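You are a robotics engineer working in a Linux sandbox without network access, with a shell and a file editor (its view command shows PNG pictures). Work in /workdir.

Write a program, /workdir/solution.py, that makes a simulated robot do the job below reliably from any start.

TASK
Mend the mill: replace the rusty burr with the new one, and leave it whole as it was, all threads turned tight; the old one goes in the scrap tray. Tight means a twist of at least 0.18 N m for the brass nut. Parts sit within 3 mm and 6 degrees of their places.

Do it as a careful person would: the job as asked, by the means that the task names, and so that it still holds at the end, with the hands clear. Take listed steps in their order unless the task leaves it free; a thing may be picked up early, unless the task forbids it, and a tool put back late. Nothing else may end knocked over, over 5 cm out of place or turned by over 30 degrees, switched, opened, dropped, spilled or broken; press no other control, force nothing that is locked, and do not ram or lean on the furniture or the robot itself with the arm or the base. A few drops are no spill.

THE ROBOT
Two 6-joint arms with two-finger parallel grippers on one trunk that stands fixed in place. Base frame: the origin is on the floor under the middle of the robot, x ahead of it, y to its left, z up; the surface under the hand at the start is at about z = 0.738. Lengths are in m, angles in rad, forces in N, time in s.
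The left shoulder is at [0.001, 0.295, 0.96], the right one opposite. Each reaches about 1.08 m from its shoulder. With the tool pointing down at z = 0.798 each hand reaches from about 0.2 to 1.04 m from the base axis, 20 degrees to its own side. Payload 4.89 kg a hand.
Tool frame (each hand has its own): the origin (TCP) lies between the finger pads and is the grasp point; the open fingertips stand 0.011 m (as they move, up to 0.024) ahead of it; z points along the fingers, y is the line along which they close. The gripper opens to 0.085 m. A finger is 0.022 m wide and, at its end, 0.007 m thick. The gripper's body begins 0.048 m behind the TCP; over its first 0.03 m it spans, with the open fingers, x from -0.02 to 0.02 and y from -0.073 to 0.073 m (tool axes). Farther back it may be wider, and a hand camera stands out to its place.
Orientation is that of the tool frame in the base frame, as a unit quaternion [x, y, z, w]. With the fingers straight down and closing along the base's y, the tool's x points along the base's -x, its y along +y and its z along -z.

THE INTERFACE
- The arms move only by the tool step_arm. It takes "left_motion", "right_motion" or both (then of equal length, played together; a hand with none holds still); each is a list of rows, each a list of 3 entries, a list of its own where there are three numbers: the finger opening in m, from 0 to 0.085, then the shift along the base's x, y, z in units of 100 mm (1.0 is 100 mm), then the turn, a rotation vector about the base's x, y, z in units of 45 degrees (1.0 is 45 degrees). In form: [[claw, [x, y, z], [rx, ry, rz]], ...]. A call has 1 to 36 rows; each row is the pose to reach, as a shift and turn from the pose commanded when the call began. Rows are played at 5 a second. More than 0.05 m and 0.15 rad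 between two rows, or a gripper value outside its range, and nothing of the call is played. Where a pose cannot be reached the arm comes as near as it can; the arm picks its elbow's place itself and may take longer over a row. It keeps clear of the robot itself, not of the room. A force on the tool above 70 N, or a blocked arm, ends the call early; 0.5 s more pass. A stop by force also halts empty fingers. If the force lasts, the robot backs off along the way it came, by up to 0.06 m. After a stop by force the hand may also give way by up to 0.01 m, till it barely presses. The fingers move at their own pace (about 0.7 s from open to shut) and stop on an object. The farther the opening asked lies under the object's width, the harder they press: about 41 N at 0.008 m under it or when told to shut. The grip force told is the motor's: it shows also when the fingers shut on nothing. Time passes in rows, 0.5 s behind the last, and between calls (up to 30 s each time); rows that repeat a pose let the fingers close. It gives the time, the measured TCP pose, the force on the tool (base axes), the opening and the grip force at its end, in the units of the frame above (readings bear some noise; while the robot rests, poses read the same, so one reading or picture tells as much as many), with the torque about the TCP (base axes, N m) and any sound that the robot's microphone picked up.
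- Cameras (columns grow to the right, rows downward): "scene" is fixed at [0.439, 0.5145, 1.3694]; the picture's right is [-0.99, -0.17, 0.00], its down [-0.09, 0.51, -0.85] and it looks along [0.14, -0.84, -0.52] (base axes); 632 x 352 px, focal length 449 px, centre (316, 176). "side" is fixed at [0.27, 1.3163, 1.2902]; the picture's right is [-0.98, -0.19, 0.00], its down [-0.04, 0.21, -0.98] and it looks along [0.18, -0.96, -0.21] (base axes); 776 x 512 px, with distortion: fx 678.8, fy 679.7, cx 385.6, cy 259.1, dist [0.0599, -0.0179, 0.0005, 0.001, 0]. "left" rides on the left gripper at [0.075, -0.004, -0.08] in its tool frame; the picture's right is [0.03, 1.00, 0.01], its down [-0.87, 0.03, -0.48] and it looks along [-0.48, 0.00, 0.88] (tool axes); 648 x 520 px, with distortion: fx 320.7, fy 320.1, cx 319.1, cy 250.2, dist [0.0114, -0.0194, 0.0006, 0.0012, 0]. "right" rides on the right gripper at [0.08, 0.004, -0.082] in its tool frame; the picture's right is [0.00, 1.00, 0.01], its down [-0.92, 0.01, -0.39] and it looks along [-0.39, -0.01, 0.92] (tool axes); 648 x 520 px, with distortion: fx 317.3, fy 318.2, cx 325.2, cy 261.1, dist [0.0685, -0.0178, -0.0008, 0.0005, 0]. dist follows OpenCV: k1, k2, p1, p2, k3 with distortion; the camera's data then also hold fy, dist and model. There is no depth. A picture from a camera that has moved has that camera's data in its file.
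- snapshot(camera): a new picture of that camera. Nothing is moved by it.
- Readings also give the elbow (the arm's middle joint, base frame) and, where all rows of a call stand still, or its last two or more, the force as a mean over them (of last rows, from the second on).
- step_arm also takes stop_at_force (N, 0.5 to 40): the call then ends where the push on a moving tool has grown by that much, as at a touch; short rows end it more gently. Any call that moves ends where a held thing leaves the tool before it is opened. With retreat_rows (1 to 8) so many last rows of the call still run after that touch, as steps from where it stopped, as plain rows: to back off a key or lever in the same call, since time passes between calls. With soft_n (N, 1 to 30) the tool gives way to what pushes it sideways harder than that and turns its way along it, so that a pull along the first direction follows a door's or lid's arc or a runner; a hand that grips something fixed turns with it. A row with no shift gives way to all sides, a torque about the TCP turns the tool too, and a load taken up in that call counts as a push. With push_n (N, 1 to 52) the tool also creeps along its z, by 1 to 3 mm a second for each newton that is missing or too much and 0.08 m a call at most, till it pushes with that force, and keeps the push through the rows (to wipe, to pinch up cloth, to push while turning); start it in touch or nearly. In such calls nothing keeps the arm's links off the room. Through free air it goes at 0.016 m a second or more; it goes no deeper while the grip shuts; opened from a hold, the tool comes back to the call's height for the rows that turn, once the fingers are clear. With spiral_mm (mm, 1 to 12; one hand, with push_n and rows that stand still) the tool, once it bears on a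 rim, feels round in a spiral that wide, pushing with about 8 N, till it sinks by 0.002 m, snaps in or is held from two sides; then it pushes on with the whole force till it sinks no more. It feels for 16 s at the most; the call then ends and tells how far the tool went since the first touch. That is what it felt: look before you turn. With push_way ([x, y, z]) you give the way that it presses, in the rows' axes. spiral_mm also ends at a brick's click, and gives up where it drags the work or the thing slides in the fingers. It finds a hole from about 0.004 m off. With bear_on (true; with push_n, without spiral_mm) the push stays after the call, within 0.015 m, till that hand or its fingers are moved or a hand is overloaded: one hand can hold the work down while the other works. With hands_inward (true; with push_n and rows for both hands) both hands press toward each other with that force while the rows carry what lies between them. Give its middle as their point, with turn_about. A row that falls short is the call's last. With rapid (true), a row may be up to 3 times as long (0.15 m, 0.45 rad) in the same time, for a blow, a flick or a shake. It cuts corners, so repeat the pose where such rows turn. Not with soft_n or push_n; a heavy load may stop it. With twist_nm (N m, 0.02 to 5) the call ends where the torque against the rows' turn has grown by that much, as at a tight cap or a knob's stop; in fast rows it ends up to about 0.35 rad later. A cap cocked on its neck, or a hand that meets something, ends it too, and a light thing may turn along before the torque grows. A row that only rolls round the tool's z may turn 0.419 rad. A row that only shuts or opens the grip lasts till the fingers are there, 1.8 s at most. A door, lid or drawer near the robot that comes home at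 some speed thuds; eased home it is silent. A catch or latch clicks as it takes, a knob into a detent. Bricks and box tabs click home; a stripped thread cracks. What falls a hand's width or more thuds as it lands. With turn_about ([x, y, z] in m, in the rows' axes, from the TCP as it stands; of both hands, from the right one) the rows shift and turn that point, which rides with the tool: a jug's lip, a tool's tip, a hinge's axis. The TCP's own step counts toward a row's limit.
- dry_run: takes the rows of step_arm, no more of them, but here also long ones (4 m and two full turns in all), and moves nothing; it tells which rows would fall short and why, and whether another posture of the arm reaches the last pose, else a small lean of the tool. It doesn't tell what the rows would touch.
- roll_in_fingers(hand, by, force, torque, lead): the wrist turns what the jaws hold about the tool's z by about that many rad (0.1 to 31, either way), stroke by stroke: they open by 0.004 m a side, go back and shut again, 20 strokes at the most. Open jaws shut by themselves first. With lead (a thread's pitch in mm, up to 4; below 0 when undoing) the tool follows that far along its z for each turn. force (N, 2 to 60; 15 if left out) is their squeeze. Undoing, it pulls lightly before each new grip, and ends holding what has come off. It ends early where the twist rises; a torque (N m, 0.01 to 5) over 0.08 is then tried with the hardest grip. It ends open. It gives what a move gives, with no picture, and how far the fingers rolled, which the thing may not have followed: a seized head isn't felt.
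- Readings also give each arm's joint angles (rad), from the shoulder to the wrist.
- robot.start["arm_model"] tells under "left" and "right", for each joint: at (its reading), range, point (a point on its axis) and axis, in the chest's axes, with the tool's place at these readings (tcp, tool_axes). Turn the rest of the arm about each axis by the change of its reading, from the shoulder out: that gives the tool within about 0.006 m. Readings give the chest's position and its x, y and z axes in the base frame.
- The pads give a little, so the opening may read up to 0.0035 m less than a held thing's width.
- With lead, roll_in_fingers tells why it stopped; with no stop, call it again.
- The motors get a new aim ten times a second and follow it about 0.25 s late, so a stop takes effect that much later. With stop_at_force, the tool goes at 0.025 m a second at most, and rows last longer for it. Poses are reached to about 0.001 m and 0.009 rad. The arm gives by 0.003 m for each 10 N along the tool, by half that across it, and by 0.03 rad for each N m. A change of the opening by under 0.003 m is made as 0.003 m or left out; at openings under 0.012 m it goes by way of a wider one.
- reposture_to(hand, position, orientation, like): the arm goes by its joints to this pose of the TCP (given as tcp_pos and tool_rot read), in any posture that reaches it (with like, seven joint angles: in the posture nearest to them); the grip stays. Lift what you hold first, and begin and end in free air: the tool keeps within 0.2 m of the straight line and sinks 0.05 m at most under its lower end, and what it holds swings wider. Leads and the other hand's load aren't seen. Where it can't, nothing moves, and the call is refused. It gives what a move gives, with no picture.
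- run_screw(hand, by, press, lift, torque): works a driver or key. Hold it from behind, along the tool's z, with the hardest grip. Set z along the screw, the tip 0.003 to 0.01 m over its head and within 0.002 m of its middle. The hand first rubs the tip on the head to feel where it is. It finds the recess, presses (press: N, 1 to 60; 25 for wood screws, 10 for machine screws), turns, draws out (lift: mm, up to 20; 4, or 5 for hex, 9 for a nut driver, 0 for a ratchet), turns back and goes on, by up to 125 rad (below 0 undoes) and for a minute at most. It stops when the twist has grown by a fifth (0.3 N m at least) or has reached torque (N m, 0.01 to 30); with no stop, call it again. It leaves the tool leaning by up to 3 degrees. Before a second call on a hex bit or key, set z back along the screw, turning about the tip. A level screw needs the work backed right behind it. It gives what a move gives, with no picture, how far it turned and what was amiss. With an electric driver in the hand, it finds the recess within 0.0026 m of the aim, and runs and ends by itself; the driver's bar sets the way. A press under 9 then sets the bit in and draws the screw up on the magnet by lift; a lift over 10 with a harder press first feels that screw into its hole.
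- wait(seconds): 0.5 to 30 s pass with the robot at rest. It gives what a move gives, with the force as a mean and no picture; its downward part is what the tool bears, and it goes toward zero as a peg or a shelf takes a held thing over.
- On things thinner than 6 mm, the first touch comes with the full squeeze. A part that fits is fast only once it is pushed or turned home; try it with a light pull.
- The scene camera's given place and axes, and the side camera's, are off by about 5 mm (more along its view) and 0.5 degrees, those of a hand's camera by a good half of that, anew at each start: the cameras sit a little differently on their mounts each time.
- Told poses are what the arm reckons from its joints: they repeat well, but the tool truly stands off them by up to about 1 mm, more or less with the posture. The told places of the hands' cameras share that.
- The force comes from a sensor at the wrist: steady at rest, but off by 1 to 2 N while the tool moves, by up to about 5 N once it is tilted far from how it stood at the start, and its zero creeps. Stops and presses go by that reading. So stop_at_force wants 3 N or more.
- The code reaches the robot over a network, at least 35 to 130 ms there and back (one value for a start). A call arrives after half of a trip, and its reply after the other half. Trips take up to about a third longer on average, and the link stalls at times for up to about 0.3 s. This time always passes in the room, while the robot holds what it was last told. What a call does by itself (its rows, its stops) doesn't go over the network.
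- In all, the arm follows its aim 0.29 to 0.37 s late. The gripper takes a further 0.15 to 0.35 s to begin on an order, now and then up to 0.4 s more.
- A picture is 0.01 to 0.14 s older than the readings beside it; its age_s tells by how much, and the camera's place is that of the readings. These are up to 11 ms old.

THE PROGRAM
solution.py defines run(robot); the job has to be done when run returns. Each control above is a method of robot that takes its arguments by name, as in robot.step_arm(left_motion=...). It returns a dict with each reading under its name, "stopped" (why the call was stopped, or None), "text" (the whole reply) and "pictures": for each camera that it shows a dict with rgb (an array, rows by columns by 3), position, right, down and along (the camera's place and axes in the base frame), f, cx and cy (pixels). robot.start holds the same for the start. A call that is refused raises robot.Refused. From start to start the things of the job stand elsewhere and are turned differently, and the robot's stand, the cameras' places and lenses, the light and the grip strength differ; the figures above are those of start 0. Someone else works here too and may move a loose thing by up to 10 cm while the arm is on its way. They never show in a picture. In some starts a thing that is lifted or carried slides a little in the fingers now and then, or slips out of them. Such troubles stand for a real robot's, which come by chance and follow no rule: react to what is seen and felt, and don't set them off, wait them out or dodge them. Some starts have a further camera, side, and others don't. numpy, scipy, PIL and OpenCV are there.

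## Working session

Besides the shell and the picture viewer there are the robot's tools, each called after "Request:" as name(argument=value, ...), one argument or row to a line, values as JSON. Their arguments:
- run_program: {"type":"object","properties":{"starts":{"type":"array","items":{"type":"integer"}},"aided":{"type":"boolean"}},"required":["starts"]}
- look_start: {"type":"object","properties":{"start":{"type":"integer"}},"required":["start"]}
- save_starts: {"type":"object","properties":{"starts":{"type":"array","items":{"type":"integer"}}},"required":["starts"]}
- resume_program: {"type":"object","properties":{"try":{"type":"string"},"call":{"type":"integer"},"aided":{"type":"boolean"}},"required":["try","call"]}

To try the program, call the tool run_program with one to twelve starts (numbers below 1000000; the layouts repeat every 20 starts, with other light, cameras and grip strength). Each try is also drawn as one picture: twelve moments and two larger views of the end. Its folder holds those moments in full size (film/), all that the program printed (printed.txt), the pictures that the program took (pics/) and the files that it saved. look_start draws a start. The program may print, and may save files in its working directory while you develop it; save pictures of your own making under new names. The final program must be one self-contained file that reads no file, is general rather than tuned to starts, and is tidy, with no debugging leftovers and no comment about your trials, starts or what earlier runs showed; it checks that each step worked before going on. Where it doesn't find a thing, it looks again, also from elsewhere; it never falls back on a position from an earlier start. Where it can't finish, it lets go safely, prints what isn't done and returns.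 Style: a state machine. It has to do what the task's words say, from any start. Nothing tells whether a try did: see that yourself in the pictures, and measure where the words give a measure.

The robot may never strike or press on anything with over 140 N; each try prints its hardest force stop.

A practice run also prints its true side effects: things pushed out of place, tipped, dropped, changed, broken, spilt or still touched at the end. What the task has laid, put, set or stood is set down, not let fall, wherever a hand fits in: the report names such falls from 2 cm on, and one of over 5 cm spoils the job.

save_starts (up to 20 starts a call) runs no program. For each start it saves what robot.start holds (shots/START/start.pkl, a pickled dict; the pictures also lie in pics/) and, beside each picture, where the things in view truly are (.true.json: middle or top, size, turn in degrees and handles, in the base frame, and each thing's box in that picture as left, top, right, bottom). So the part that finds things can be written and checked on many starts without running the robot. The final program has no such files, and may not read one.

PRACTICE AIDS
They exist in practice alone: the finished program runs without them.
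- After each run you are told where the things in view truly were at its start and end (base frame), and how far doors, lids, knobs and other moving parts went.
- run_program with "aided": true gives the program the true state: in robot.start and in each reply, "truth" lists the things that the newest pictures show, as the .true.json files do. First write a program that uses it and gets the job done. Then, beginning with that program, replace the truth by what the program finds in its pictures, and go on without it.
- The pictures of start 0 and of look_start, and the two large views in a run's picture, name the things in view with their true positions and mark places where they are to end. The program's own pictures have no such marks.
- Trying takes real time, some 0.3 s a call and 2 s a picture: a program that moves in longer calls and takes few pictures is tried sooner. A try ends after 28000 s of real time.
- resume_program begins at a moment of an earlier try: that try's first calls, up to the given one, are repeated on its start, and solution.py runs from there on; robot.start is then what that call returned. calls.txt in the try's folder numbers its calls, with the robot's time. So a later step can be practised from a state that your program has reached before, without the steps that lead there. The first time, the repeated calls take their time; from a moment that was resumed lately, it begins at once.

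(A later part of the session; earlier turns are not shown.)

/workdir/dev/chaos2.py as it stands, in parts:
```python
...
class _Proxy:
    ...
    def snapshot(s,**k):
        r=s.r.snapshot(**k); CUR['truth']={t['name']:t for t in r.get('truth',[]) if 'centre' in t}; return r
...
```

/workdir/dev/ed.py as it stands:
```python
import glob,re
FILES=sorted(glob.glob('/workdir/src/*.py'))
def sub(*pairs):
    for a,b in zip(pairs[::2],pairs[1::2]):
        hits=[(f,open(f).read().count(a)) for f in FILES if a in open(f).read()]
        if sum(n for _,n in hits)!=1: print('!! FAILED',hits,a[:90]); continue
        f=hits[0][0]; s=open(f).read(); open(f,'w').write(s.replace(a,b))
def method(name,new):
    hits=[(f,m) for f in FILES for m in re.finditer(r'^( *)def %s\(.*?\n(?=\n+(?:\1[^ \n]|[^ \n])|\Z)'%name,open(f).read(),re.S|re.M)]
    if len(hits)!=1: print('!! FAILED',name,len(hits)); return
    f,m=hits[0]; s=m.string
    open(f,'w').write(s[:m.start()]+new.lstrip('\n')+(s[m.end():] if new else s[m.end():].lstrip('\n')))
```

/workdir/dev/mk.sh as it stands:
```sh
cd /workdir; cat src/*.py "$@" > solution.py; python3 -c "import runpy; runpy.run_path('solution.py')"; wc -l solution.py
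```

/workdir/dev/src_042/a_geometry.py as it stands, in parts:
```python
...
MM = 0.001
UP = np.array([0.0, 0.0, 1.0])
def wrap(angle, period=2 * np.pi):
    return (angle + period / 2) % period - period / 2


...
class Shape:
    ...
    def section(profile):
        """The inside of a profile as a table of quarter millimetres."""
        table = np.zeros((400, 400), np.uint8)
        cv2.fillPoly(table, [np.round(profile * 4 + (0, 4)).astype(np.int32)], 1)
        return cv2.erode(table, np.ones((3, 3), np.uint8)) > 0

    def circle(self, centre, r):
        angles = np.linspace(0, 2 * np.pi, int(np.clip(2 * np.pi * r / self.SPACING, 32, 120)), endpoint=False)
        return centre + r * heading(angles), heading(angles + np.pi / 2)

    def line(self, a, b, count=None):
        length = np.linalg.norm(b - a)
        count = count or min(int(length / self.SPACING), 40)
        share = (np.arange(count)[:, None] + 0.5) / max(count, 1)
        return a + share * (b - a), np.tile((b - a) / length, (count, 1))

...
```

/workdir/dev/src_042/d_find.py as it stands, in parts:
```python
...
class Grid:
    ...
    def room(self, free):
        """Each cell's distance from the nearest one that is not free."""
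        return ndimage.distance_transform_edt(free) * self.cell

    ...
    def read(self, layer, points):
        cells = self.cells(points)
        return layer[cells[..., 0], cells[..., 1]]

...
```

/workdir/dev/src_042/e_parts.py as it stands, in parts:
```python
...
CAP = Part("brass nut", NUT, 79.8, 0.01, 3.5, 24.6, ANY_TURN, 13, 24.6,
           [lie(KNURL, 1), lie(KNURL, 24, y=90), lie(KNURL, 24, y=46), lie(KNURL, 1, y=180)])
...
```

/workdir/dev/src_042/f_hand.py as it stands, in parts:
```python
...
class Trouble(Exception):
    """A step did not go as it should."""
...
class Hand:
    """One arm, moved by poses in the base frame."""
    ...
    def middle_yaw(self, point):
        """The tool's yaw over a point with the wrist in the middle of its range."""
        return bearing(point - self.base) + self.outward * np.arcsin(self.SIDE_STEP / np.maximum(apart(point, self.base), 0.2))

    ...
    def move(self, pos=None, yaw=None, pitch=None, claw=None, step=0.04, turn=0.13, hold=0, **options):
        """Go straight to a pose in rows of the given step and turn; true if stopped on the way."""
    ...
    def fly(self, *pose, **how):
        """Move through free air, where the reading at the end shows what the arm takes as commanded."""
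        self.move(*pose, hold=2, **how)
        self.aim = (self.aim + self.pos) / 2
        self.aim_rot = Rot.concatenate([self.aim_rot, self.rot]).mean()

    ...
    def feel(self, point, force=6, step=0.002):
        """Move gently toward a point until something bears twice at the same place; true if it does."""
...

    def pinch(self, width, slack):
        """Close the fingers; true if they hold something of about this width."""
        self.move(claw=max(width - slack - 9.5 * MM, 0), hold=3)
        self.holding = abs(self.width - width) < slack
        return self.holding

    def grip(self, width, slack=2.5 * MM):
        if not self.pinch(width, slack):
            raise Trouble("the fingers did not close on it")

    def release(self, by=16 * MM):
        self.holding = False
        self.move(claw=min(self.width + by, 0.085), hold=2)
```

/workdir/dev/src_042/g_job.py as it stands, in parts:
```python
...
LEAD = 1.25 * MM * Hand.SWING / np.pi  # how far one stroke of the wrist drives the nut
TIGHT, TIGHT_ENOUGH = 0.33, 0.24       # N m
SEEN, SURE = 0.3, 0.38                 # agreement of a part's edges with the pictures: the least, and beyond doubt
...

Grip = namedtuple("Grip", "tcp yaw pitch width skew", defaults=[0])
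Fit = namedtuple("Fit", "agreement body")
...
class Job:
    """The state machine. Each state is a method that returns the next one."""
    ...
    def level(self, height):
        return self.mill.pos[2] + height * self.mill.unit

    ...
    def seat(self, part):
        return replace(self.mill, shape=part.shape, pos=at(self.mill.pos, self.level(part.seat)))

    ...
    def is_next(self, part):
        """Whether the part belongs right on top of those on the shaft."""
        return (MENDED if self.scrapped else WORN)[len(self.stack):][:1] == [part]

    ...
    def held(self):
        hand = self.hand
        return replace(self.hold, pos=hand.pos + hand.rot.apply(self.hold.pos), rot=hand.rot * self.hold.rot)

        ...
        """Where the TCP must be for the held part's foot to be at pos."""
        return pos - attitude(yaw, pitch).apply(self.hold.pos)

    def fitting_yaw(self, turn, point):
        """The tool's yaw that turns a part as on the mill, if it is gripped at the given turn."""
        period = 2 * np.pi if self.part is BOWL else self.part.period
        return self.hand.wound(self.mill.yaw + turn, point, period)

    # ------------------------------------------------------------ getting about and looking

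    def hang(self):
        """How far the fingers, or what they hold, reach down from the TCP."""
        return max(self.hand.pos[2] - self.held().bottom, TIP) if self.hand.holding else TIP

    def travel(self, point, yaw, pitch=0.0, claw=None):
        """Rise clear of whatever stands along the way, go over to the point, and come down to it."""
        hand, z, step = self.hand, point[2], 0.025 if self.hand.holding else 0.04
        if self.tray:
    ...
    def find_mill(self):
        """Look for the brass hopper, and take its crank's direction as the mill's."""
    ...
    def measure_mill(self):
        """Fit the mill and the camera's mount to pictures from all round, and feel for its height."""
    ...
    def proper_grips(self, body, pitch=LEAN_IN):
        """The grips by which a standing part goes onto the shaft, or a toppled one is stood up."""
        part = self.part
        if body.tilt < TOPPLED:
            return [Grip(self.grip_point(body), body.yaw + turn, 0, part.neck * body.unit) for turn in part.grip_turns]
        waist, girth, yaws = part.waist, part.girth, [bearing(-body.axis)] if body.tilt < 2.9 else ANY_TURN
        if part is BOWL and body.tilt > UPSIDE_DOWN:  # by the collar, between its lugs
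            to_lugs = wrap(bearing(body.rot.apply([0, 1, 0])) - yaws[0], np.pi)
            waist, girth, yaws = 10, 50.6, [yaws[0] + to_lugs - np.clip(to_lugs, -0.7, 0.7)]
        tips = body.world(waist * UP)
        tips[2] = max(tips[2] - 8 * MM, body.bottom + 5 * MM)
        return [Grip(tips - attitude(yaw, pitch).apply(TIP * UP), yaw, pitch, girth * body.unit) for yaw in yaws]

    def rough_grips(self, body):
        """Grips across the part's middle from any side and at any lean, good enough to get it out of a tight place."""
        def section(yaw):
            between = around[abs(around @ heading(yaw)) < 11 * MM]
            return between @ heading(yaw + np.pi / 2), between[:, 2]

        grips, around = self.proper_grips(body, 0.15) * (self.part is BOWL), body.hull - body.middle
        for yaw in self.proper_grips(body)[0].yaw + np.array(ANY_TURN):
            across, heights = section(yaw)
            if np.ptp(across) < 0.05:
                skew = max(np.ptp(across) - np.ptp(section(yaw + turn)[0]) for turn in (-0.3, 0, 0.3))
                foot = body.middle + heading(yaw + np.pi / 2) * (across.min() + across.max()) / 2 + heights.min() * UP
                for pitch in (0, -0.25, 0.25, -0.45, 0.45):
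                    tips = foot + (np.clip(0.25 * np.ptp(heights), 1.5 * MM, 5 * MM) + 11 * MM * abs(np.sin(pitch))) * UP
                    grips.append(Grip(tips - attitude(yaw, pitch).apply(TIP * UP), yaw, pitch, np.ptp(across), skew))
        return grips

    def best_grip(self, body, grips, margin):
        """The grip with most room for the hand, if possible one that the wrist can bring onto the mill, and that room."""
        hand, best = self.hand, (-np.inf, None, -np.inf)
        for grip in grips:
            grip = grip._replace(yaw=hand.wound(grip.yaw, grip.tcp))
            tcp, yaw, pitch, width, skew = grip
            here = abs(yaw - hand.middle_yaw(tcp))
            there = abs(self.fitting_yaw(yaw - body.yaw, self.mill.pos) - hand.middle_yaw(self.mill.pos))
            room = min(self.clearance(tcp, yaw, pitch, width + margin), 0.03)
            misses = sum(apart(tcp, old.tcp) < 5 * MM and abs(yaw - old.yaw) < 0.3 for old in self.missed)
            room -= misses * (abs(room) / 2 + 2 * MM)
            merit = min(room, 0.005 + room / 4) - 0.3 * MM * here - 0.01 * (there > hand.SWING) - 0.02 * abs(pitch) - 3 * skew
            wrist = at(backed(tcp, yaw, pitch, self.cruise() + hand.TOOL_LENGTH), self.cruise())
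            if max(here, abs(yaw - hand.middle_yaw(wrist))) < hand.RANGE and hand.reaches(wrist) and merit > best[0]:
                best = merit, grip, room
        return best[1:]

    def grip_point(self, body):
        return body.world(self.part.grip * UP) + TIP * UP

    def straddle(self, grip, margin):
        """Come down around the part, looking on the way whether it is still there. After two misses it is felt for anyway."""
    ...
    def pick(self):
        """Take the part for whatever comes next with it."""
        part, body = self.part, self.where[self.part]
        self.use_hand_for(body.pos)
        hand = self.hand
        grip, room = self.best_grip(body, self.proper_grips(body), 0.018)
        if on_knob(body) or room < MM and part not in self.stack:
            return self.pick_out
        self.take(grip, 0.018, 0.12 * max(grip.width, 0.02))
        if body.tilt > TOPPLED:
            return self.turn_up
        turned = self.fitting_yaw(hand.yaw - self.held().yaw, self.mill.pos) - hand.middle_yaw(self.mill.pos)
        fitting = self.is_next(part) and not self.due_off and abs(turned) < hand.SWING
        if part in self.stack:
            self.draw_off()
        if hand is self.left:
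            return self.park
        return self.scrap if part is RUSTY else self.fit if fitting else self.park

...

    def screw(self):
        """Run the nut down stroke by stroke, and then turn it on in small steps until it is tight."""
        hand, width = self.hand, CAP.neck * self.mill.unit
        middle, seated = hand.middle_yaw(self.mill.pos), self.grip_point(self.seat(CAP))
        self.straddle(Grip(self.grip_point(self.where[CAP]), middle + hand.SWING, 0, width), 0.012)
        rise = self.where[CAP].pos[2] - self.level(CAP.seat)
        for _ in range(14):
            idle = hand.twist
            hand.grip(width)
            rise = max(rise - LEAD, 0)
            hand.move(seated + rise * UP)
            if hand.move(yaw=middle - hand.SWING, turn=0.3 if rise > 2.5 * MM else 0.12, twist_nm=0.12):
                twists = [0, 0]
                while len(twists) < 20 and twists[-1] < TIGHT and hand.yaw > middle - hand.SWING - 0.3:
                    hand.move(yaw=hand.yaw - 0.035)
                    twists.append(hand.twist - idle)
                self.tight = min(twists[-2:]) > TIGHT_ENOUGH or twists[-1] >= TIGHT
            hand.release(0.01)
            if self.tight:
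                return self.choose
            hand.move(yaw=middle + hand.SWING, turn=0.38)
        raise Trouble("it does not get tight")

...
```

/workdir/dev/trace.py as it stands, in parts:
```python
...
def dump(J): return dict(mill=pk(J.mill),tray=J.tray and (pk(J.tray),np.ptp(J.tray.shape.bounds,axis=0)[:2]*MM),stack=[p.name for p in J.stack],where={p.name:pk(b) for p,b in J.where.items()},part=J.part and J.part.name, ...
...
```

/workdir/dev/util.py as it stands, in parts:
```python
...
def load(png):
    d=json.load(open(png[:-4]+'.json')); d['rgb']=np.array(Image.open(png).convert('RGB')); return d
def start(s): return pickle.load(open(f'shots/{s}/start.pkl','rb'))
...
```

```bash
cd /workdir/dev && python3 - <<'E'
from ed import *
sub('Grip = namedtuple("Grip", "tcp yaw pitch width skew", defaults=[0])','Grip = namedtuple("Grip", "tcp yaw pitch width drawback", defaults=[0])')
sub('''            return [Grip(self.grip_point(body), body.yaw + turn, 0, part.neck * body.unit) for turn in part.grip_turns]''',
'''            return [Grip(self.grip_point(body), body.yaw + turn, 0, part.neck * body.unit, 0 if self.can_fit(turn) else 0.01)
                    for turn in part.grip_turns]''')
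sub('''    # ------------------------------------------------------------ getting about and looking
''','''    def can_fit(self, turn):
        """Whether the wrist can bring a part that is gripped at this turn onto the mill."""
        return abs(self.fitting_yaw(turn, self.mill.pos) - self.hand.middle_yaw(self.mill.pos)) < Hand.SWING

    # ------------------------------------------------------------ getting about and looking
''')
sub('''                skew = max(np.ptp(across) - np.ptp(section(yaw + turn)[0]) for turn in (-0.3, 0, 0.3))
''','''                skew = max(width - np.ptp(section(yaw + turn)[0]) for turn in (-0.3, 0, 0.3))
''')
sub('''            if np.ptp(across) < 0.05:''','''            width = np.ptp(across)
            if width < 0.05:''')
sub("yaw, pitch, np.ptp(across), skew))","yaw, pitch, width, 3 * skew + 0.3 * width))")
sub('''        """The grip with most room for the hand, if possible one that the wrist can bring onto the mill, and that room."""''','''        """The grip within reach that has most room for the hand and least against it, and that room."""''')
sub("tcp, yaw, pitch, width, skew = grip","tcp, yaw, pitch, width, drawback = grip")
sub('''            there = abs(self.fitting_yaw(yaw - body.yaw, self.mill.pos) - hand.middle_yaw(self.mill.pos))
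''','')
sub("            here = abs(yaw - hand.middle_yaw(tcp))","            roll = abs(yaw - hand.middle_yaw(tcp))")
sub("- 0.3 * MM * here - 0.01 * (there > hand.SWING) - 0.02 * abs(pitch) - 3 * skew","- 0.3 * MM * roll - 0.02 * abs(pitch) - drawback")
sub("if max(here, abs(","if max(roll, abs(")
sub('''        turned = self.fitting_yaw(hand.yaw - self.held().yaw, self.mill.pos) - hand.middle_yaw(self.mill.pos)
        fitting = self.is_next(part) and not self.due_off and abs(turned) < hand.SWING
''','''        fitting = self.is_next(part) and not self.due_off and self.can_fit(hand.yaw - self.held().yaw)
''')
E
cd ..; sh dev/mk.sh dev/trace.py; tail -22 runs/042_start164/calls.txt | tr '\n' ';'; tail -8 runs/042_start164/notes.txt | cut -c1-100
```

```text
1593 solution.py
304 644.4 s step_arm;305 645.4 s step_arm;306 651.5 s step_arm;307 656.1 s step_arm;308 657.8 s step_arm;309 660.3 s step_arm;310 662.2 s step_arm;311 664.2 s step_arm;312 665.1 s step_arm;313 670.0 s step_arm;314 671.0 s step_arm;315 672.0 s step_arm;316 672.9 s step_arm;317 673.9 s step_arm;318 675.8 s step_arm;319 676.7 s step_arm;320 679.6 s step_arm;321 680.9 s step_arm;322 682.9 s step_arm;323 682.9 s snapshot;324 686.6 s step_arm;325 691.4 s step_arm;556 SCREW brass nut cpu 21
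    feel False [ 0.   0.3 -0.1] [-0.5, 0.2, 0.3]
    twist 0.55
680 INSPECT brass nut cpu 22
    look 47
    on_shaft [0.5619 0.1421 0.8245] yaw -76.0 tilt 0.0 [0.64]
    on_shaft [0.5619 0.1421 0.8936] yaw -75.7 tilt 0.0 [0.56]
    on_shaft [0.5619 0.1421 0.9077] yaw -69.4 tilt 0.0 [0.76]
```

```bash
cd /workdir && cat > solution.py <<'E'
import numpy as np
def run(robot):
    w=robot.start['right_gripper_width']-0.012; out=[robot.start['right_wrist_torque'][2]]
    for i in range(24):
        r=robot.step_arm(right_motion=[[w,[0,0,0],[0,0,-0.0175*4/np.pi]]]); out.append(r['right_wrist_torque'][2])
        if r.get('heard'): out.append(r['heard'])
    print(out)
E
```

```text
(no output)
```

Request:
resume_program(
  try="042_start164",
  call=313,
)

```text
start 164: the program ran to its end; ended at 693 s after 24 calls; force stops 0; side effects: mill nut is still touched; picture: runs/043_start164/film.png
truly, at the start (base frame, m): new burr middle [0.405, 0.17, 0.767], turned -87.0 degrees; hopper middle [0.562, 0.143, 0.859], turned -76.0 degrees; iron crank middle [0.573, 0.099, 0.913], turned -76.0 degrees; brass nut middle [0.562, 0.143, 0.917], turned -76.0 degrees; rusty burr middle [0.562, 0.143, 0.844], turned -76.0 degrees; scrap tray top [0.692, -0.113, 0.752], turned -59.0 degrees
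truly, at the end (base frame, m): new burr middle [0.562, 0.143, 0.844], turned -74.0 degrees; hopper middle [0.562, 0.143, 0.859], turned -76.0 degrees; iron crank middle [0.573, 0.1, 0.913], turned -76.0 degrees; brass nut middle [0.562, 0.143, 0.917], turned 111.0 degrees; rusty burr middle [0.694, -0.113, 0.77], turned -90.0 degrees; scrap tray top [0.692, -0.113, 0.752], turned -59.0 degrees; leaflet middle [0.85, 0.129, 0.884], turned -62.0 degrees; scrap tray middle [0.692, -0.113, 0.761], turned -59.0 degrees
[-0.19, 0.09, -0.02, 0.0, 0.15, 0.03, 0.37, 0.05, 0.07, 0.23, 0.38, 0.22, 0.43, 0.01, 0.25, 0.57, 0.35, 0.55, 0.6, 0.56, 0.37, 0.15, 0.36, 0.3, 0.74]
```

```bash
cd /workdir && cat > solution.py <<'E'
import numpy as np
def run(robot):
    w=robot.start['right_gripper_width']-0.012
    def yaw():
        t=[t for t in robot.snapshot(camera='right').get('truth',[]) if t['name']=='brass nut']
        return t and t[0].get('yaw')
    print([robot.wait(seconds=0.5)['right_wrist_torque'][2] for _ in range(5)],yaw())
    for i in range(14):
        r=robot.step_arm(right_motion=[[w,[0,0,0],[0,0,-0.035*4/np.pi]]]); a=r['right_wrist_torque'][2]
        b=[robot.step_arm(right_motion=[[w,[0,0,0],[0,0,0]]]*n)['right_wrist_torque'][2] for n in (1,1,5,5)]
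        c=[robot.wait(seconds=1)['right_wrist_torque'][2] for _ in range(2)]
        print(i+1,a,b,c,yaw() if i%2 else '',r['right_force'],r['right_finger_force'])
    print(robot.wait(seconds=1)['text'])
E
```

```text
(no output)
```

Request:
resume_program(
  try="042_start164",
  call=313,
  aided=true,
)

```text
start 164: the program ran to its end; ended at 810 s after 112 calls; force stops 0; side effects: mill nut is still touched; picture: runs/044_start164/film.png
truly, at the start (base frame, m): new burr middle [0.405, 0.17, 0.767], turned -87.0 degrees; hopper middle [0.562, 0.143, 0.859], turned -76.0 degrees; iron crank middle [0.573, 0.099, 0.913], turned -76.0 degrees; brass nut middle [0.562, 0.143, 0.917], turned -76.0 degrees; rusty burr middle [0.562, 0.143, 0.844], turned -76.0 degrees; scrap tray top [0.692, -0.113, 0.752], turned -59.0 degrees
truly, at the end (base frame, m): new burr middle [0.562, 0.143, 0.844], turned -74.0 degrees; hopper middle [0.562, 0.143, 0.859], turned -76.0 degrees; iron crank middle [0.572, 0.099, 0.913], turned -76.0 degrees; brass nut middle [0.562, 0.143, 0.917], turned 109.0 degrees; rusty burr middle [0.694, -0.113, 0.77], turned -90.0 degrees; scrap tray top [0.692, -0.113, 0.752], turned -59.0 degrees; leaflet middle [0.85, 0.129, 0.884], turned -62.0 degrees; scrap tray middle [0.692, -0.113, 0.761], turned -59.0 degrees
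[0.07, -0.12, 0.21, -0.05, 0.02] 127.0
1 0.02 [-0.17, -0.22, 0.06, -0.2] [0.04, -0.04]  [3.3, -0.8, 0.0] 51.1
2 0.31 [-0.2, -0.22, 0.15, -0.05] [0.04, -0.21] 125.0 [-3.9, 1.0, 0.3] 50.3
3 0.1 [-0.05, 0.07, 0.31, -0.21] [0.21, -0.11]  [0.1, -2.6, 0.0] 50.5
4 0.16 [-0.18, -0.12, 0.01, 0.31] [0.33, 0.25] 122.0 [-0.4, 0.0, -0.5] 50.0
5 0.42 [-0.03, -0.1, 0.23, 0.17] [0.16, 0.13]  [-1.3, 2.0, -0.1] 51.1
6 0.19 [0.18, -0.19, -0.12, 0.11] [0.09, -0.27] 120.0 [-2.5, -2.2, 0.4] 51.0
7 0.28 [0.19, 0.32, -0.19, 0.27] [0.24, 0.12]  [-2.4, -1.4, -0.3] 51.1
8 0.17 [0.44, -0.06, -0.11, 0.21] [0.19, -0.3] 117.0 [-0.4, -2.8, -0.2] 50.8
9 0.57 [0.0, 0.42, 0.11, -0.07] [-0.13, 0.4]  [-2.0, 0.8, 0.2] 51.0
10 0.49 [0.28, 0.3, 0.41, -0.21] [0.37, -0.02] 114.0 [-2.0, -2.9, -1.7] 51.0
11 0.5 [0.37, -0.15, 0.21, 0.39] [-0.17, 0.42]  [-0.9, -0.6, -2.0] 51.0
12 0.39 [0.34, 0.21, 0.22, 0.44] [0.26, -0.12] 111.0 [0.7, -2.7, -0.3] 50.7
13 0.39 [0.32, 0.0, 0.05, 0.02] [0.39, 0.22]  [-1.2, -2.6, 0.0] 50.6
14 0.41 [0.17, 0.25, 0.41, 0.32] [0.1, 0.36] 109.0 [-3.5, -1.0, -0.1] 50.7
time_s: 810.5
left_tcp_pos: [0.3299, 0.5198, 1.0297]
left_tool_rot: [0.001, 1.0, 0.0, 0.0]
left_force: [0.0, 0.1, 0.2]
left_mean force: [-0.02, 0.13, 0.27]
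left_wrist_torque: [0.0, -0.01, 0.01]
left_gripper_width: 0.0852
left_finger_force: 0.0
left_joint angles: [-0.84, -0.586, 0.0, 2.265, 1.679, 1.571, -0.84]
left_elbow: [-0.092, 0.24, 1.314]
right_tcp_pos: [0.5611, 0.1418, 0.9326]
right_tool_rot: [-0.231, 0.973, 0.001, -0.004]
right_force: [-2.6, 3.4, -1.4]
right_mean force: [-3.68, 1.62, -0.95]
right_wrist_torque: [-0.86, -0.33, 0.17]
right_gripper_width: 0.0252
right_finger_force: 50.8
right_joint angles: [0.661, 0.681, 0.0, 1.189, 1.864, 1.566, 0.195]
right_elbow: [0.267, -0.25, 1.2911]
chest position: [-0.0001, 0.0001, 0.9599]
chest axes: [[1.0, 0.0, 0.0], [0.0, 1.0, -0.0001], [0.0, 0.0001, 1.0]]
```

```bash
cd /workdir && cat > dev/twist1.py <<'E'

def run(robot):
    J=Job(robot); CUR['job']=J
    s=J.find_mill(); J.measure_mill(); h=J.hand; J.part=CAP
    width=CAP.neck*J.mill.unit; tcp=J.grip_point(J.where[CAP]); mid=h.middle_yaw(tcp); D=[]
    h.move(h.aim+0.02*UP); h.fly(tcp+0.03*UP,mid,claw=width+0.012); h.feel(tcp,force=10,step=0.004)
    def yaw():
        t=[t for t in robot.snapshot(camera='right').get('truth',[]) if t['name']=='brass nut']
        return t[0]['yaw'] if t else np.nan
    def rec(tag,look):
        first=h.twist; R=[robot.wait(seconds=0.5) for _ in range(5)]
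        D.append((tag,h.yaw-mid,yaw() if look else np.nan,first,[r['right_wrist_torque'] for r in R],R[-1]['right_finger_force']))
    rec('idle',1); h.grip(width); rec('grip',1)
    for i in range(16): h.move(yaw=h.yaw+0.05); rec('undo',i%2)
    for i in range(44): h.move(yaw=h.yaw-0.05); rec('do',i%2)
    h.release(0.01); rec('open',1); h.grip(width); rec('grip',0)
    for i in range(10): h.move(yaw=h.yaw+0.05); rec('undo',i%2)
    pickle.dump(D,open('twist.pkl','wb'))
E
sh dev/mk.sh dev/trace.py dev/twist1.py; cat > dev/tw_plot.py <<'E'
import sys,glob,pickle,numpy as np,cv2
ims=[]
for f in sorted(glob.glob('runs/%s_*/twist.pkl'%sys.argv[1])):
    D=pickle.load(open(f,'rb')); im=np.full((300,700,3),255,np.uint8); X=lambda i:int(20+i*660/len(D)); Y=lambda t:int(170-t*140)
    for t in (-0.5,0,0.18,0.5,1): cv2.line(im,(0,Y(t)),(700,Y(t)),(200,200,200)); cv2.putText(im,str(t),(0,Y(t)),0,0.35,(0,0,0))
    y0=D[0][2]
    for i,(tag,hy,y,first,T,F) in enumerate(D):
        cv2.circle(im,(X(i),Y(first)),2,(0,0,255),-1)
        for t in T: cv2.circle(im,(X(i),Y(t[2])),1,(255,0,0),-1)
        cv2.circle(im,(X(i),Y(-np.degrees(hy)/100)),1,(120,120,120),-1)
        if y==y: cv2.circle(im,(X(i),Y(-((y-y0+180)%360-180)/100)),2,(0,160,0),-1)
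    cv2.putText(im,'%s F %.0f'%(f[5:17],D[5][5]),(30,14),0,0.5,(0,0,0)); ims.append(im)
ims+=[ims[0]*0]*(len(ims)%2)
cv2.imwrite('v/u1.png',np.vstack([np.hstack(ims[i:i+2]) for i in range(0,len(ims),2)]))
E
```

```text
1611 solution.py
```

Request:
run_program(
  starts=[164,165,166,160,157,170],
  aided=true,
)

```text
start 164: the program ran to its end; ended at 514 s after 502 calls; force stops 0; side effects: mill nut is still touched; picture: runs/045_start164/film.png
truly, at the start (base frame, m): new burr middle [0.405, 0.17, 0.767], turned -87.0 degrees; hopper middle [0.562, 0.143, 0.859], turned -76.0 degrees; iron crank middle [0.573, 0.099, 0.913], turned -76.0 degrees; brass nut middle [0.562, 0.143, 0.917], turned -76.0 degrees; rusty burr middle [0.562, 0.143, 0.844], turned -76.0 degrees; scrap tray top [0.692, -0.113, 0.752], turned -59.0 degrees
truly, at the end (base frame, m): new burr middle [0.405, 0.17, 0.767], turned -87.0 degrees; hopper middle [0.562, 0.143, 0.859], turned -76.0 degrees; iron crank middle [0.572, 0.099, 0.913], turned -76.0 degrees; brass nut middle [0.562, 0.143, 0.917], turned -96.0 degrees; rusty burr middle [0.562, 0.143, 0.844], turned -76.0 degrees; scrap tray top [0.692, -0.113, 0.752], turned -59.0 degrees; leaflet middle [0.85, 0.129, 0.884], turned -62.0 degrees; scrap tray middle [0.692, -0.113, 0.761], turned -59.0 degrees

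start 165: the program ran to its end; ended at 541 s after 502 calls; force stops 0; side effects: mill nut is still touched; picture: runs/045_start165/film.png
truly, at the start (base frame, m): new burr middle [0.447, 0.151, 0.753], turned 135.0 degrees; hopper middle [0.657, 0.136, 0.842], turned -79.0 degrees; iron crank middle [0.665, 0.094, 0.894], turned -79.0 degrees; brass nut middle [0.657, 0.136, 0.897], turned -79.0 degrees; rusty burr middle [0.657, 0.136, 0.827], turned -79.0 degrees; scrap tray top [0.737, -0.15, 0.739], turned -95.0 degrees
truly, at the end (base frame, m): new burr middle [0.447, 0.151, 0.753], turned 135.0 degrees; hopper middle [0.657, 0.136, 0.842], turned -79.0 degrees; iron crank middle [0.665, 0.094, 0.894], turned -80.0 degrees; brass nut middle [0.657, 0.136, 0.897], turned -97.0 degrees; rusty burr middle [0.657, 0.136, 0.827], turned -79.0 degrees; scrap tray top [0.737, -0.15, 0.739], turned -95.0 degrees; leaflet middle [0.957, 0.106, 0.876], turned -82.0 degrees; scrap tray middle [0.737, -0.15, 0.749], turned -95.0 degrees

start 166: the program ran to its end; ended at 535 s after 503 calls; force stops 0; side effects: mill nut is still touched; picture: runs/045_start166/film.png
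truly, at the start (base frame, m): new burr middle [0.573, 0.068, 0.759], turned 95.0 degrees; hopper middle [0.63, -0.228, 0.851], turned -102.0 degrees; iron crank middle [0.621, -0.271, 0.905], turned -102.0 degrees; brass nut middle [0.63, -0.228, 0.908], turned -102.0 degrees; rusty burr middle [0.63, -0.228, 0.836], turned -102.0 degrees; scrap tray top [0.606, -0.544, 0.745], turned -98.0 degrees; scrap tray middle [0.606, -0.544, 0.755], turned -98.0 degrees
truly, at the end (base frame, m): new burr middle [0.573, 0.068, 0.759], turned 95.0 degrees; hopper middle [0.63, -0.228, 0.851], turned -102.0 degrees; iron crank middle [0.621, -0.271, 0.905], turned -102.0 degrees; brass nut middle [0.63, -0.228, 0.908], turned -125.0 degrees; rusty burr middle [0.63, -0.228, 0.836], turned -102.0 degrees; scrap tray top [0.606, -0.544, 0.745], turned -98.0 degrees; leaflet middle [0.908, -0.403, 0.878], turned -113.0 degrees; scrap tray middle [0.606, -0.544, 0.755], turned -98.0 degrees

start 160: the program ran to its end; ended at 515 s after 503 calls; force stops 0; side effects: mill nut is still touched; picture: runs/045_start160/film.png
truly, at the start (base frame, m): new burr middle [0.679, -0.006, 0.756], turned 97.0 degrees; hopper middle [0.587, -0.115, 0.845], turned -105.0 degrees; iron crank middle [0.577, -0.157, 0.896], turned -105.0 degrees; brass nut middle [0.587, -0.115, 0.9], turned -105.0 degrees; rusty burr middle [0.587, -0.115, 0.83], turned -105.0 degrees; scrap tray top [0.544, -0.423, 0.742], turned -89.0 degrees; scrap tray middle [0.544, -0.423, 0.752], turned -89.0 degrees; coffee bean bag middle [0.839, -0.71, 0.84], turned -54.0 degrees; leaflet middle [0.832, -0.236, 0.88], turned -108.0 degrees
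truly, at the end (base frame, m): new burr middle [0.679, -0.006, 0.756], turned 97.0 degrees; hopper middle [0.587, -0.115, 0.845], turned -105.0 degrees; iron crank middle [0.575, -0.157, 0.896], turned -107.0 degrees; brass nut middle [0.587, -0.115, 0.9], turned -142.0 degrees; rusty burr middle [0.587, -0.115, 0.83], turned -105.0 degrees; scrap tray top [0.544, -0.423, 0.742], turned -89.0 degrees; leaflet middle [0.832, -0.236, 0.88], turned -108.0 degrees; scrap tray middle [0.544, -0.423, 0.752], turned -89.0 degrees

start 157: the program ran to its end; ended at 539 s after 503 calls; force stops 0; side effects: mill nut is still touched; picture: runs/045_start157/film.png
truly, at the start (base frame, m): new burr middle [0.577, 0.004, 0.748], turned -136.0 degrees; hopper middle [0.546, -0.114, 0.839], turned -101.0 degrees; iron crank middle [0.538, -0.157, 0.892], turned -101.0 degrees; brass nut middle [0.546, -0.114, 0.895], turned -101.0 degrees; rusty burr middle [0.546, -0.114, 0.824], turned -101.0 degrees; scrap tray top [0.562, -0.403, 0.734], turned -121.0 degrees; scrap tray middle [0.562, -0.403, 0.744], turned -121.0 degrees; leaflet middle [0.768, -0.06, 0.873], turned -111.0 degrees
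truly, at the end (base frame, m): new burr middle [0.577, 0.004, 0.748], turned -136.0 degrees; hopper middle [0.546, -0.114, 0.839], turned -101.0 degrees; iron crank middle [0.538, -0.157, 0.892], turned -102.0 degrees; brass nut middle [0.546, -0.114, 0.895], turned -112.0 degrees; rusty burr middle [0.546, -0.114, 0.824], turned -101.0 degrees; scrap tray top [0.562, -0.403, 0.734], turned -121.0 degrees; leaflet middle [0.768, -0.06, 0.873], turned -111.0 degrees; scrap tray middle [0.562, -0.403, 0.744], turned -121.0 degrees

start 170: the program ran to its end; ended at 540 s after 503 calls; force stops 0; side effects: mill nut is still touched; picture: runs/045_start170/film.png
truly, at the start (base frame, m): new burr middle [0.549, 0.226, 0.767], turned 22.0 degrees; hopper middle [0.685, -0.04, 0.856], turned -95.0 degrees; iron crank middle [0.681, -0.083, 0.907], turned -95.0 degrees; brass nut middle [0.685, -0.04, 0.91], turned -95.0 degrees; rusty burr middle [0.685, -0.04, 0.841], turned -95.0 degrees; scrap tray top [0.708, -0.362, 0.754], turned -112.0 degrees; scrap tray middle [0.708, -0.362, 0.764], turned -112.0 degrees
truly, at the end (base frame, m): new burr middle [0.549, 0.226, 0.767], turned 22.0 degrees; hopper middle [0.685, -0.04, 0.856], turned -95.0 degrees; iron crank middle [0.68, -0.083, 0.907], turned -97.0 degrees; brass nut middle [0.685, -0.04, 0.91], turned -109.0 degrees; rusty burr middle [0.685, -0.04, 0.841], turned -95.0 degrees; scrap tray top [0.708, -0.362, 0.754], turned -112.0 degrees; leaflet middle [0.9, 0.012, 0.877], turned -94.0 degrees; scrap tray middle [0.708, -0.362, 0.764], turned -112.0 degrees
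```

```bash
cd /workdir && python3 dev/tw_plot.py 045
```

```text
(no output)
```

View /workdir/v/u1.png

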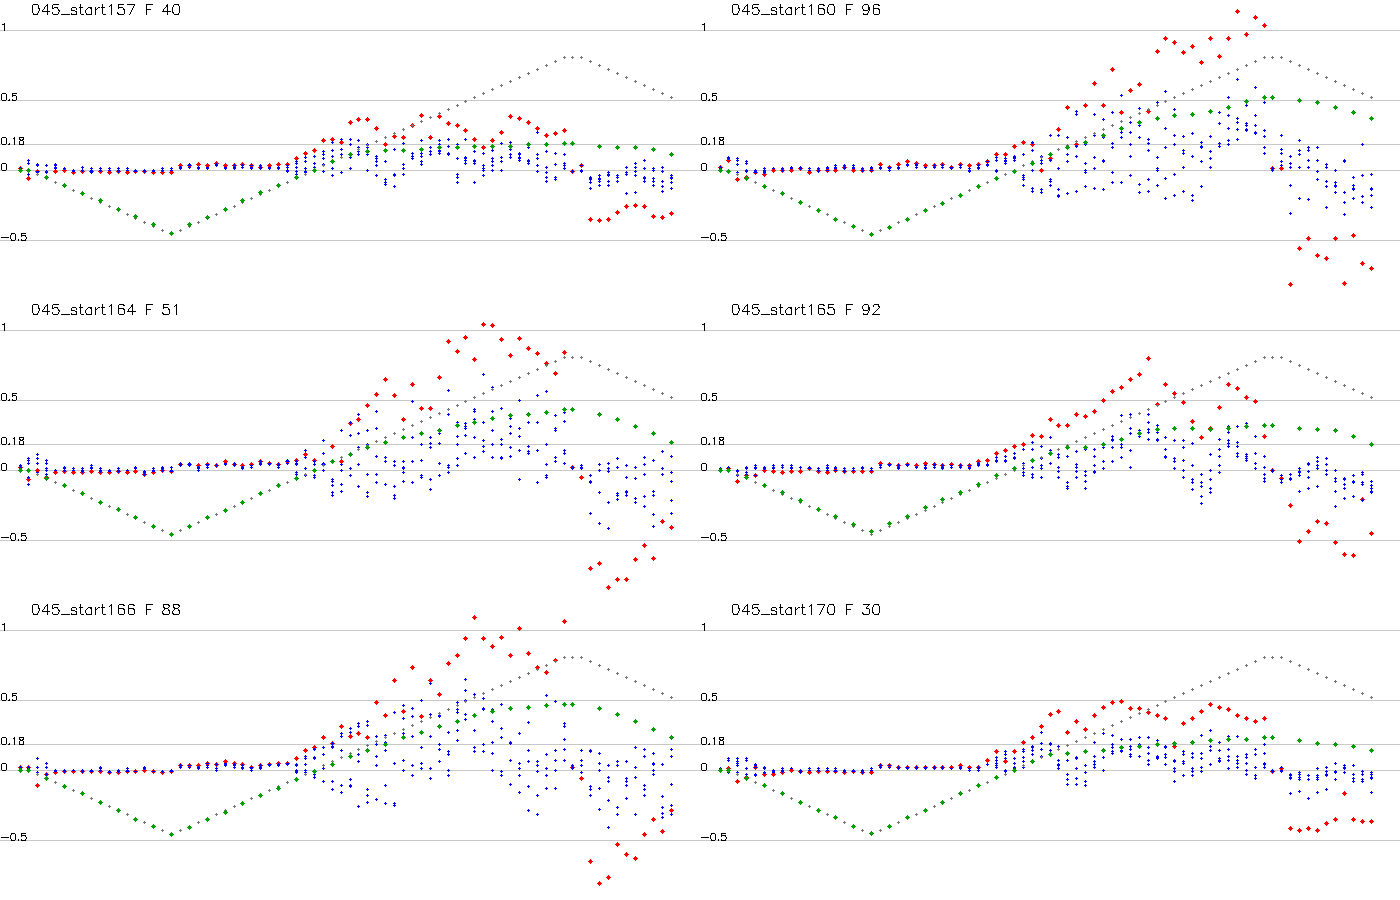

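```bash
cd /workdir && grep -h HEARD runs/045_*/notes.txt | head -3; cd dev && python3 - <<'E'
from ed import *
method('screw','''    def screw(self):
        """Run the nut down stroke by stroke, and tighten it where it resists."""
        hand, width = self.hand, CAP.neck * self.mill.unit
        middle, seated = hand.middle_yaw(self.mill.pos), self.grip_point(self.seat(CAP))
        self.straddle(Grip(self.grip_point(self.where[CAP]), middle + hand.SWING, 0, width), 0.012)
        rise, resists = self.where[CAP].pos[2] - self.level(CAP.seat), False
        for _ in range(18):
            idle = hand.twist
            hand.grip(width)
            if resists:
                self.tight, resists = hand.turn_tight(idle + TIGHT) > idle + TIGHT_ENOUGH, False
            else:
                rise = max(rise - LEAD, 0)
                hand.move(seated + rise * UP)
                resists = hand.move(yaw=middle - hand.SWING, turn=0.3 if rise > 2.5 * MM else 0.12, twist_nm=0.12)
            hand.release(0.01)
            if self.tight:
                return self.choose
            hand.move(yaw=middle + hand.SWING, turn=0.38)
        raise Trouble("it does not get tight")
''')
sub('''    def pinch(self''','''    def turn_tight(self, goal):
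        """Turn on in small steps up to this twist; gives the twist reached. It is a mean of four readings, since they scatter."""
        twists, reached = [], 0
        while reached < goal and len(twists) < 20:
            self.move(yaw=self.yaw - 0.05)
            twists.append(self.twist)
            reached = max(reached, sum(twists[-4:]) / 4)
        return reached

    def pinch(self''')
sub("TIGHT, TIGHT_ENOUGH = 0.33, 0.24       # N m","TIGHT, TIGHT_ENOUGH = 0.38, 0.24       # N m: the twist aimed at, and the least that will do if the pads slip")
E
cd ..; sed -i "s/^_wrap(Hand,'release'.*/_wrap(Hand,'turn_tight',lambda h,r,g: note('    twist %.2f'%(r-g+TIGHT),'last',h.twist))/" dev/trace.py; cat dev/rep.py; cat > dev/twist2.py <<'E'

def run(robot):
    J=Job(robot); CUR['job']=J; CUR['state']='screw'
    s=J.find_mill(); J.measure_mill(); h=J.hand; J.part=CAP
    width=CAP.neck*J.mill.unit; tcp=J.grip_point(J.where[CAP]); mid=h.middle_yaw(tcp); out=[]
    def yaw():
        t=[t for t in robot.snapshot(camera='right').get('truth',[]) if t['name']=='brass nut']
        return t[0]['yaw'] if t else np.nan
    y0=yaw()
    for by in (1.5,2.3,3.4):
        h.move(h.aim+0.02*UP); h.fly(tcp+0.03*UP,mid-2,claw=width+0.012); h.feel(tcp,force=10,step=0.004)
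        h.grip(width); h.move(yaw=h.yaw+by); h.release(0.01)
        J.screw(); out.append((round(float(wrap(y0-yaw(),360))),open('notes.txt').read().split('twist')[-1].split('\n')[0]))
    print(out)
E
sh dev/mk.sh dev/trace.py dev/twist2.py
```

```text
import sys,glob,re
mins={}
for d in sorted(glob.glob('runs/%s_*'%sys.argv[1])):
    out=[]; st=tw=mill=''
    for l in open(d+'/notes.txt'):
        if l[0]!=' ': st=' '.join(l.split()[1:-2])
        if re.search(r'STOP|SPIRAL|HEARD|GIVE|TURN_UP|PICK_OUT|MOVE_OUT|CATCH|examine|CHAOS|hold False|(recognise|shaft) None|tray None',l): out.append('   ['+st+'] '+l.strip()[:int(sys.argv[2]) if sys.argv[2:] else 110])
        m=re.match(r' +(recognise|on_shaft|examine|hold) (?!None).*(\[[-0-9., ]*\])$',l)
        if m: v=eval(m[2]); mins.setdefault((st,m[1]),[]).append(max(v) if m[1]=="examine" else v[-1])
        m=re.match(r' +hold \w+ \[(.*?)\] -> \[(.*?)\]',l)
        if m and max(abs(float(a)-float(b)) for a,b in zip(m[1].split(),m[2].split()))>1.3: out.append('   ['+st+'] '+l.strip()[:110])
        if 'twist' in l: tw=l.split()[-1]
        if ' mill ' in l: mill=''
    print(d[5:],mill,tw); print('\n'.join(out[:14]),end='\n' if out else '')
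print({k[0]+'/'+k[1][:3]:min(v) for k,v in mins.items()})
1614 solution.py
```

Request:
run_program(
  starts=[164,160,157,170,161,163],
  aided=true,
)

```text
start 164: the program ran to its end; ended at 164 s after 74 calls; force stops 0; side effects: the hand isn't clear of mill nut; picture: runs/046_start164/film.png
truly, at the start (base frame, m): new burr middle [0.405, 0.17, 0.767], turned -87.0 degrees; hopper middle [0.562, 0.143, 0.859], turned -76.0 degrees; iron crank middle [0.573, 0.099, 0.913], turned -76.0 degrees; brass nut middle [0.562, 0.143, 0.917], turned -76.0 degrees; rusty burr middle [0.562, 0.143, 0.844], turned -76.0 degrees; scrap tray top [0.692, -0.113, 0.752], turned -59.0 degrees
truly, at the end (base frame, m): new burr middle [0.405, 0.17, 0.767], turned -87.0 degrees; hopper middle [0.562, 0.143, 0.859], turned -76.0 degrees; iron crank middle [0.573, 0.1, 0.913], turned -76.0 degrees; brass nut middle [0.562, 0.143, 0.917], turned -73.0 degrees; rusty burr middle [0.562, 0.143, 0.844], turned -76.0 degrees; scrap tray top [0.692, -0.113, 0.752], turned -59.0 degrees; leaflet middle [0.85, 0.129, 0.884], turned -62.0 degrees; scrap tray middle [0.692, -0.113, 0.761], turned -59.0 degrees
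[(16, ' 0.41 last 0.59'), (0, ' 0.41 last 0.59'), (-3, ' 0.41 last 0.59')]

start 160: the program ran to its end; ended at 163 s after 76 calls; force stops 0; side effects: the hand isn't clear of mill nut; picture: runs/046_start160/film.png
truly, at the start (base frame, m): new burr middle [0.679, -0.006, 0.756], turned 97.0 degrees; hopper middle [0.587, -0.115, 0.845], turned -105.0 degrees; iron crank middle [0.577, -0.157, 0.896], turned -105.0 degrees; brass nut middle [0.587, -0.115, 0.9], turned -105.0 degrees; rusty burr middle [0.587, -0.115, 0.83], turned -105.0 degrees; scrap tray top [0.544, -0.423, 0.742], turned -89.0 degrees; scrap tray middle [0.544, -0.423, 0.752], turned -89.0 degrees; coffee bean bag middle [0.839, -0.71, 0.84], turned -54.0 degrees; leaflet middle [0.832, -0.236, 0.88], turned -108.0 degrees
truly, at the end (base frame, m): new burr middle [0.679, -0.006, 0.756], turned 97.0 degrees; hopper middle [0.587, -0.116, 0.845], turned -105.0 degrees; iron crank middle [0.576, -0.157, 0.896], turned -105.0 degrees; brass nut middle [0.587, -0.115, 0.9], turned -105.0 degrees; rusty burr middle [0.587, -0.115, 0.83], turned -105.0 degrees; scrap tray top [0.544, -0.423, 0.742], turned -89.0 degrees; leaflet middle [0.832, -0.236, 0.88], turned -108.0 degrees; scrap tray middle [0.544, -0.423, 0.752], turned -89.0 degrees
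[(21, ' 0.39 last 0.49'), (-1, ' 0.39 last 0.49'), (0, ' 0.39 last 0.49')]

start 157: the program ran to its end; ended at 180 s after 89 calls; force stops 0; side effects: the hand isn't clear of mill nut; picture: runs/046_start157/film.png
truly, at the start (base frame, m): new burr middle [0.577, 0.004, 0.748], turned -136.0 degrees; hopper middle [0.546, -0.114, 0.839], turned -101.0 degrees; iron crank middle [0.538, -0.157, 0.892], turned -101.0 degrees; brass nut middle [0.546, -0.114, 0.895], turned -101.0 degrees; rusty burr middle [0.546, -0.114, 0.824], turned -101.0 degrees; scrap tray top [0.562, -0.403, 0.734], turned -121.0 degrees; scrap tray middle [0.562, -0.403, 0.744], turned -121.0 degrees; leaflet middle [0.768, -0.06, 0.873], turned -111.0 degrees
truly, at the end (base frame, m): new burr middle [0.577, 0.004, 0.748], turned -136.0 degrees; hopper middle [0.547, -0.114, 0.839], turned -101.0 degrees; iron crank middle [0.538, -0.157, 0.892], turned -102.0 degrees; brass nut middle [0.546, -0.114, 0.895], turned -101.0 degrees; rusty burr middle [0.546, -0.114, 0.824], turned -101.0 degrees; scrap tray top [0.562, -0.403, 0.734], turned -121.0 degrees; leaflet middle [0.768, -0.06, 0.873], turned -111.0 degrees; scrap tray middle [0.562, -0.403, 0.744], turned -121.0 degrees
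[(16, ' 0.38 last 0.4'), (1, ' 0.38 last 0.4'), (0, ' 0.38 last 0.4')]

start 170: the program ran to its end; ended at 170 s after 78 calls; force stops 0; side effects: the hand isn't clear of mill hopper; picture: runs/046_start170/film.png
truly, at the start (base frame, m): new burr middle [0.549, 0.226, 0.767], turned 22.0 degrees; hopper middle [0.685, -0.04, 0.856], turned -95.0 degrees; iron crank middle [0.681, -0.083, 0.907], turned -95.0 degrees; brass nut middle [0.685, -0.04, 0.91], turned -95.0 degrees; rusty burr middle [0.685, -0.04, 0.841], turned -95.0 degrees; scrap tray top [0.708, -0.362, 0.754], turned -112.0 degrees; scrap tray middle [0.708, -0.362, 0.764], turned -112.0 degrees
truly, at the end (base frame, m): new burr middle [0.549, 0.226, 0.767], turned 22.0 degrees; hopper middle [0.685, -0.04, 0.856], turned -95.0 degrees; iron crank middle [0.681, -0.083, 0.907], turned -95.0 degrees; brass nut middle [0.685, -0.04, 0.91], turned -93.0 degrees; rusty burr middle [0.685, -0.04, 0.841], turned -95.0 degrees; scrap tray top [0.708, -0.362, 0.754], turned -112.0 degrees; leaflet middle [0.9, 0.012, 0.877], turned -94.0 degrees; scrap tray middle [0.708, -0.362, 0.764], turned -112.0 degrees
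[(14, ' 0.40 last 0.48'), (-2, ' 0.40 last 0.48'), (-2, ' 0.40 last 0.48')]

start 161: the program ran to its end; ended at 164 s after 76 calls; force stops 0; side effects: the hand isn't clear of mill crank; picture: runs/046_start161/film.png
truly, at the start (base frame, m): new burr middle [0.702, 0.249, 0.765], turned -160.0 degrees; hopper middle [0.645, 0.004, 0.858], turned -88.0 degrees; iron crank middle [0.647, -0.04, 0.911], turned -88.0 degrees; brass nut middle [0.645, 0.004, 0.915], turned -88.0 degrees; rusty burr middle [0.645, 0.004, 0.842], turned -88.0 degrees; scrap tray top [0.698, -0.274, 0.751], turned -103.0 degrees
truly, at the end (base frame, m): new burr middle [0.702, 0.249, 0.765], turned -160.0 degrees; hopper middle [0.645, 0.004, 0.858], turned -88.0 degrees; iron crank middle [0.646, -0.04, 0.911], turned -88.0 degrees; brass nut middle [0.645, 0.004, 0.915], turned -89.0 degrees; rusty burr middle [0.645, 0.004, 0.842], turned -88.0 degrees; scrap tray top [0.698, -0.274, 0.751], turned -103.0 degrees; leaflet middle [0.925, -0.009, 0.889], turned -84.0 degrees; scrap tray middle [0.698, -0.274, 0.761], turned -103.0 degrees
[(21, ' 0.41 last 0.54'), (1, ' 0.41 last 0.54'), (1, ' 0.41 last 0.54')]

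start 163: the program ran to its end; ended at 163 s after 82 calls; force stops 0; side effects: the hand isn't clear of mill nut; picture: runs/046_start163/film.png
truly, at the start (base frame, m): new burr middle [0.473, 0.137, 0.763], turned 53.0 degrees; hopper middle [0.542, -0.047, 0.852], turned -91.0 degrees; iron crank middle [0.542, -0.09, 0.903], turned -91.0 degrees; brass nut middle [0.542, -0.047, 0.907], turned -91.0 degrees; rusty burr middle [0.542, -0.047, 0.837], turned -91.0 degrees; scrap tray top [0.596, -0.335, 0.75], turned -108.0 degrees; scrap tray middle [0.596, -0.335, 0.761], turned -108.0 degrees; leaflet middle [0.858, -0.172, 0.882], turned -82.0 degrees
truly, at the end (base frame, m): new burr middle [0.473, 0.137, 0.763], turned 53.0 degrees; hopper middle [0.542, -0.048, 0.852], turned -91.0 degrees; iron crank middle [0.541, -0.09, 0.903], turned -92.0 degrees; brass nut middle [0.542, -0.047, 0.907], turned -92.0 degrees; rusty burr middle [0.542, -0.047, 0.837], turned -91.0 degrees; scrap tray top [0.596, -0.335, 0.75], turned -108.0 degrees; scrap tray middle [0.596, -0.335, 0.761], turned -108.0 degrees; leaflet middle [0.858, -0.172, 0.882], turned -82.0 degrees
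[(30, ' 0.40 last 0.66'), (2, ' 0.40 last 0.66'), (1, ' 0.40 last 0.66')]
```

```bash
cd /workdir && sed -i "s/if 'twist' in l: tw=l.split()\[-1\]/if 'twist' in l: tw+=' '+l.split()[1]/" dev/rep.py && python3 - <<'E'
p='src/a_geometry.py'; s=open(p).read()
doc='''"""Replace the rusty burr of a hand coffee mill.

A state machine (Job) unscrews the nut, parks nut, crank and hopper on the table, sets the rusty burr down
in the scrap tray, fits the new one and builds the mill up again. Things are found by fitting models of their
edges to the hand cameras' pictures. Each step is checked by sight or by touch; a part that has slipped or
been moved is looked for, stood up if need be, and taken again.
"""

'''
if not s.startswith('"""'): open(p,'w').write(doc+s)
E
sh dev/mk.sh dev/trace.py
```

```text
1608 solution.py
```

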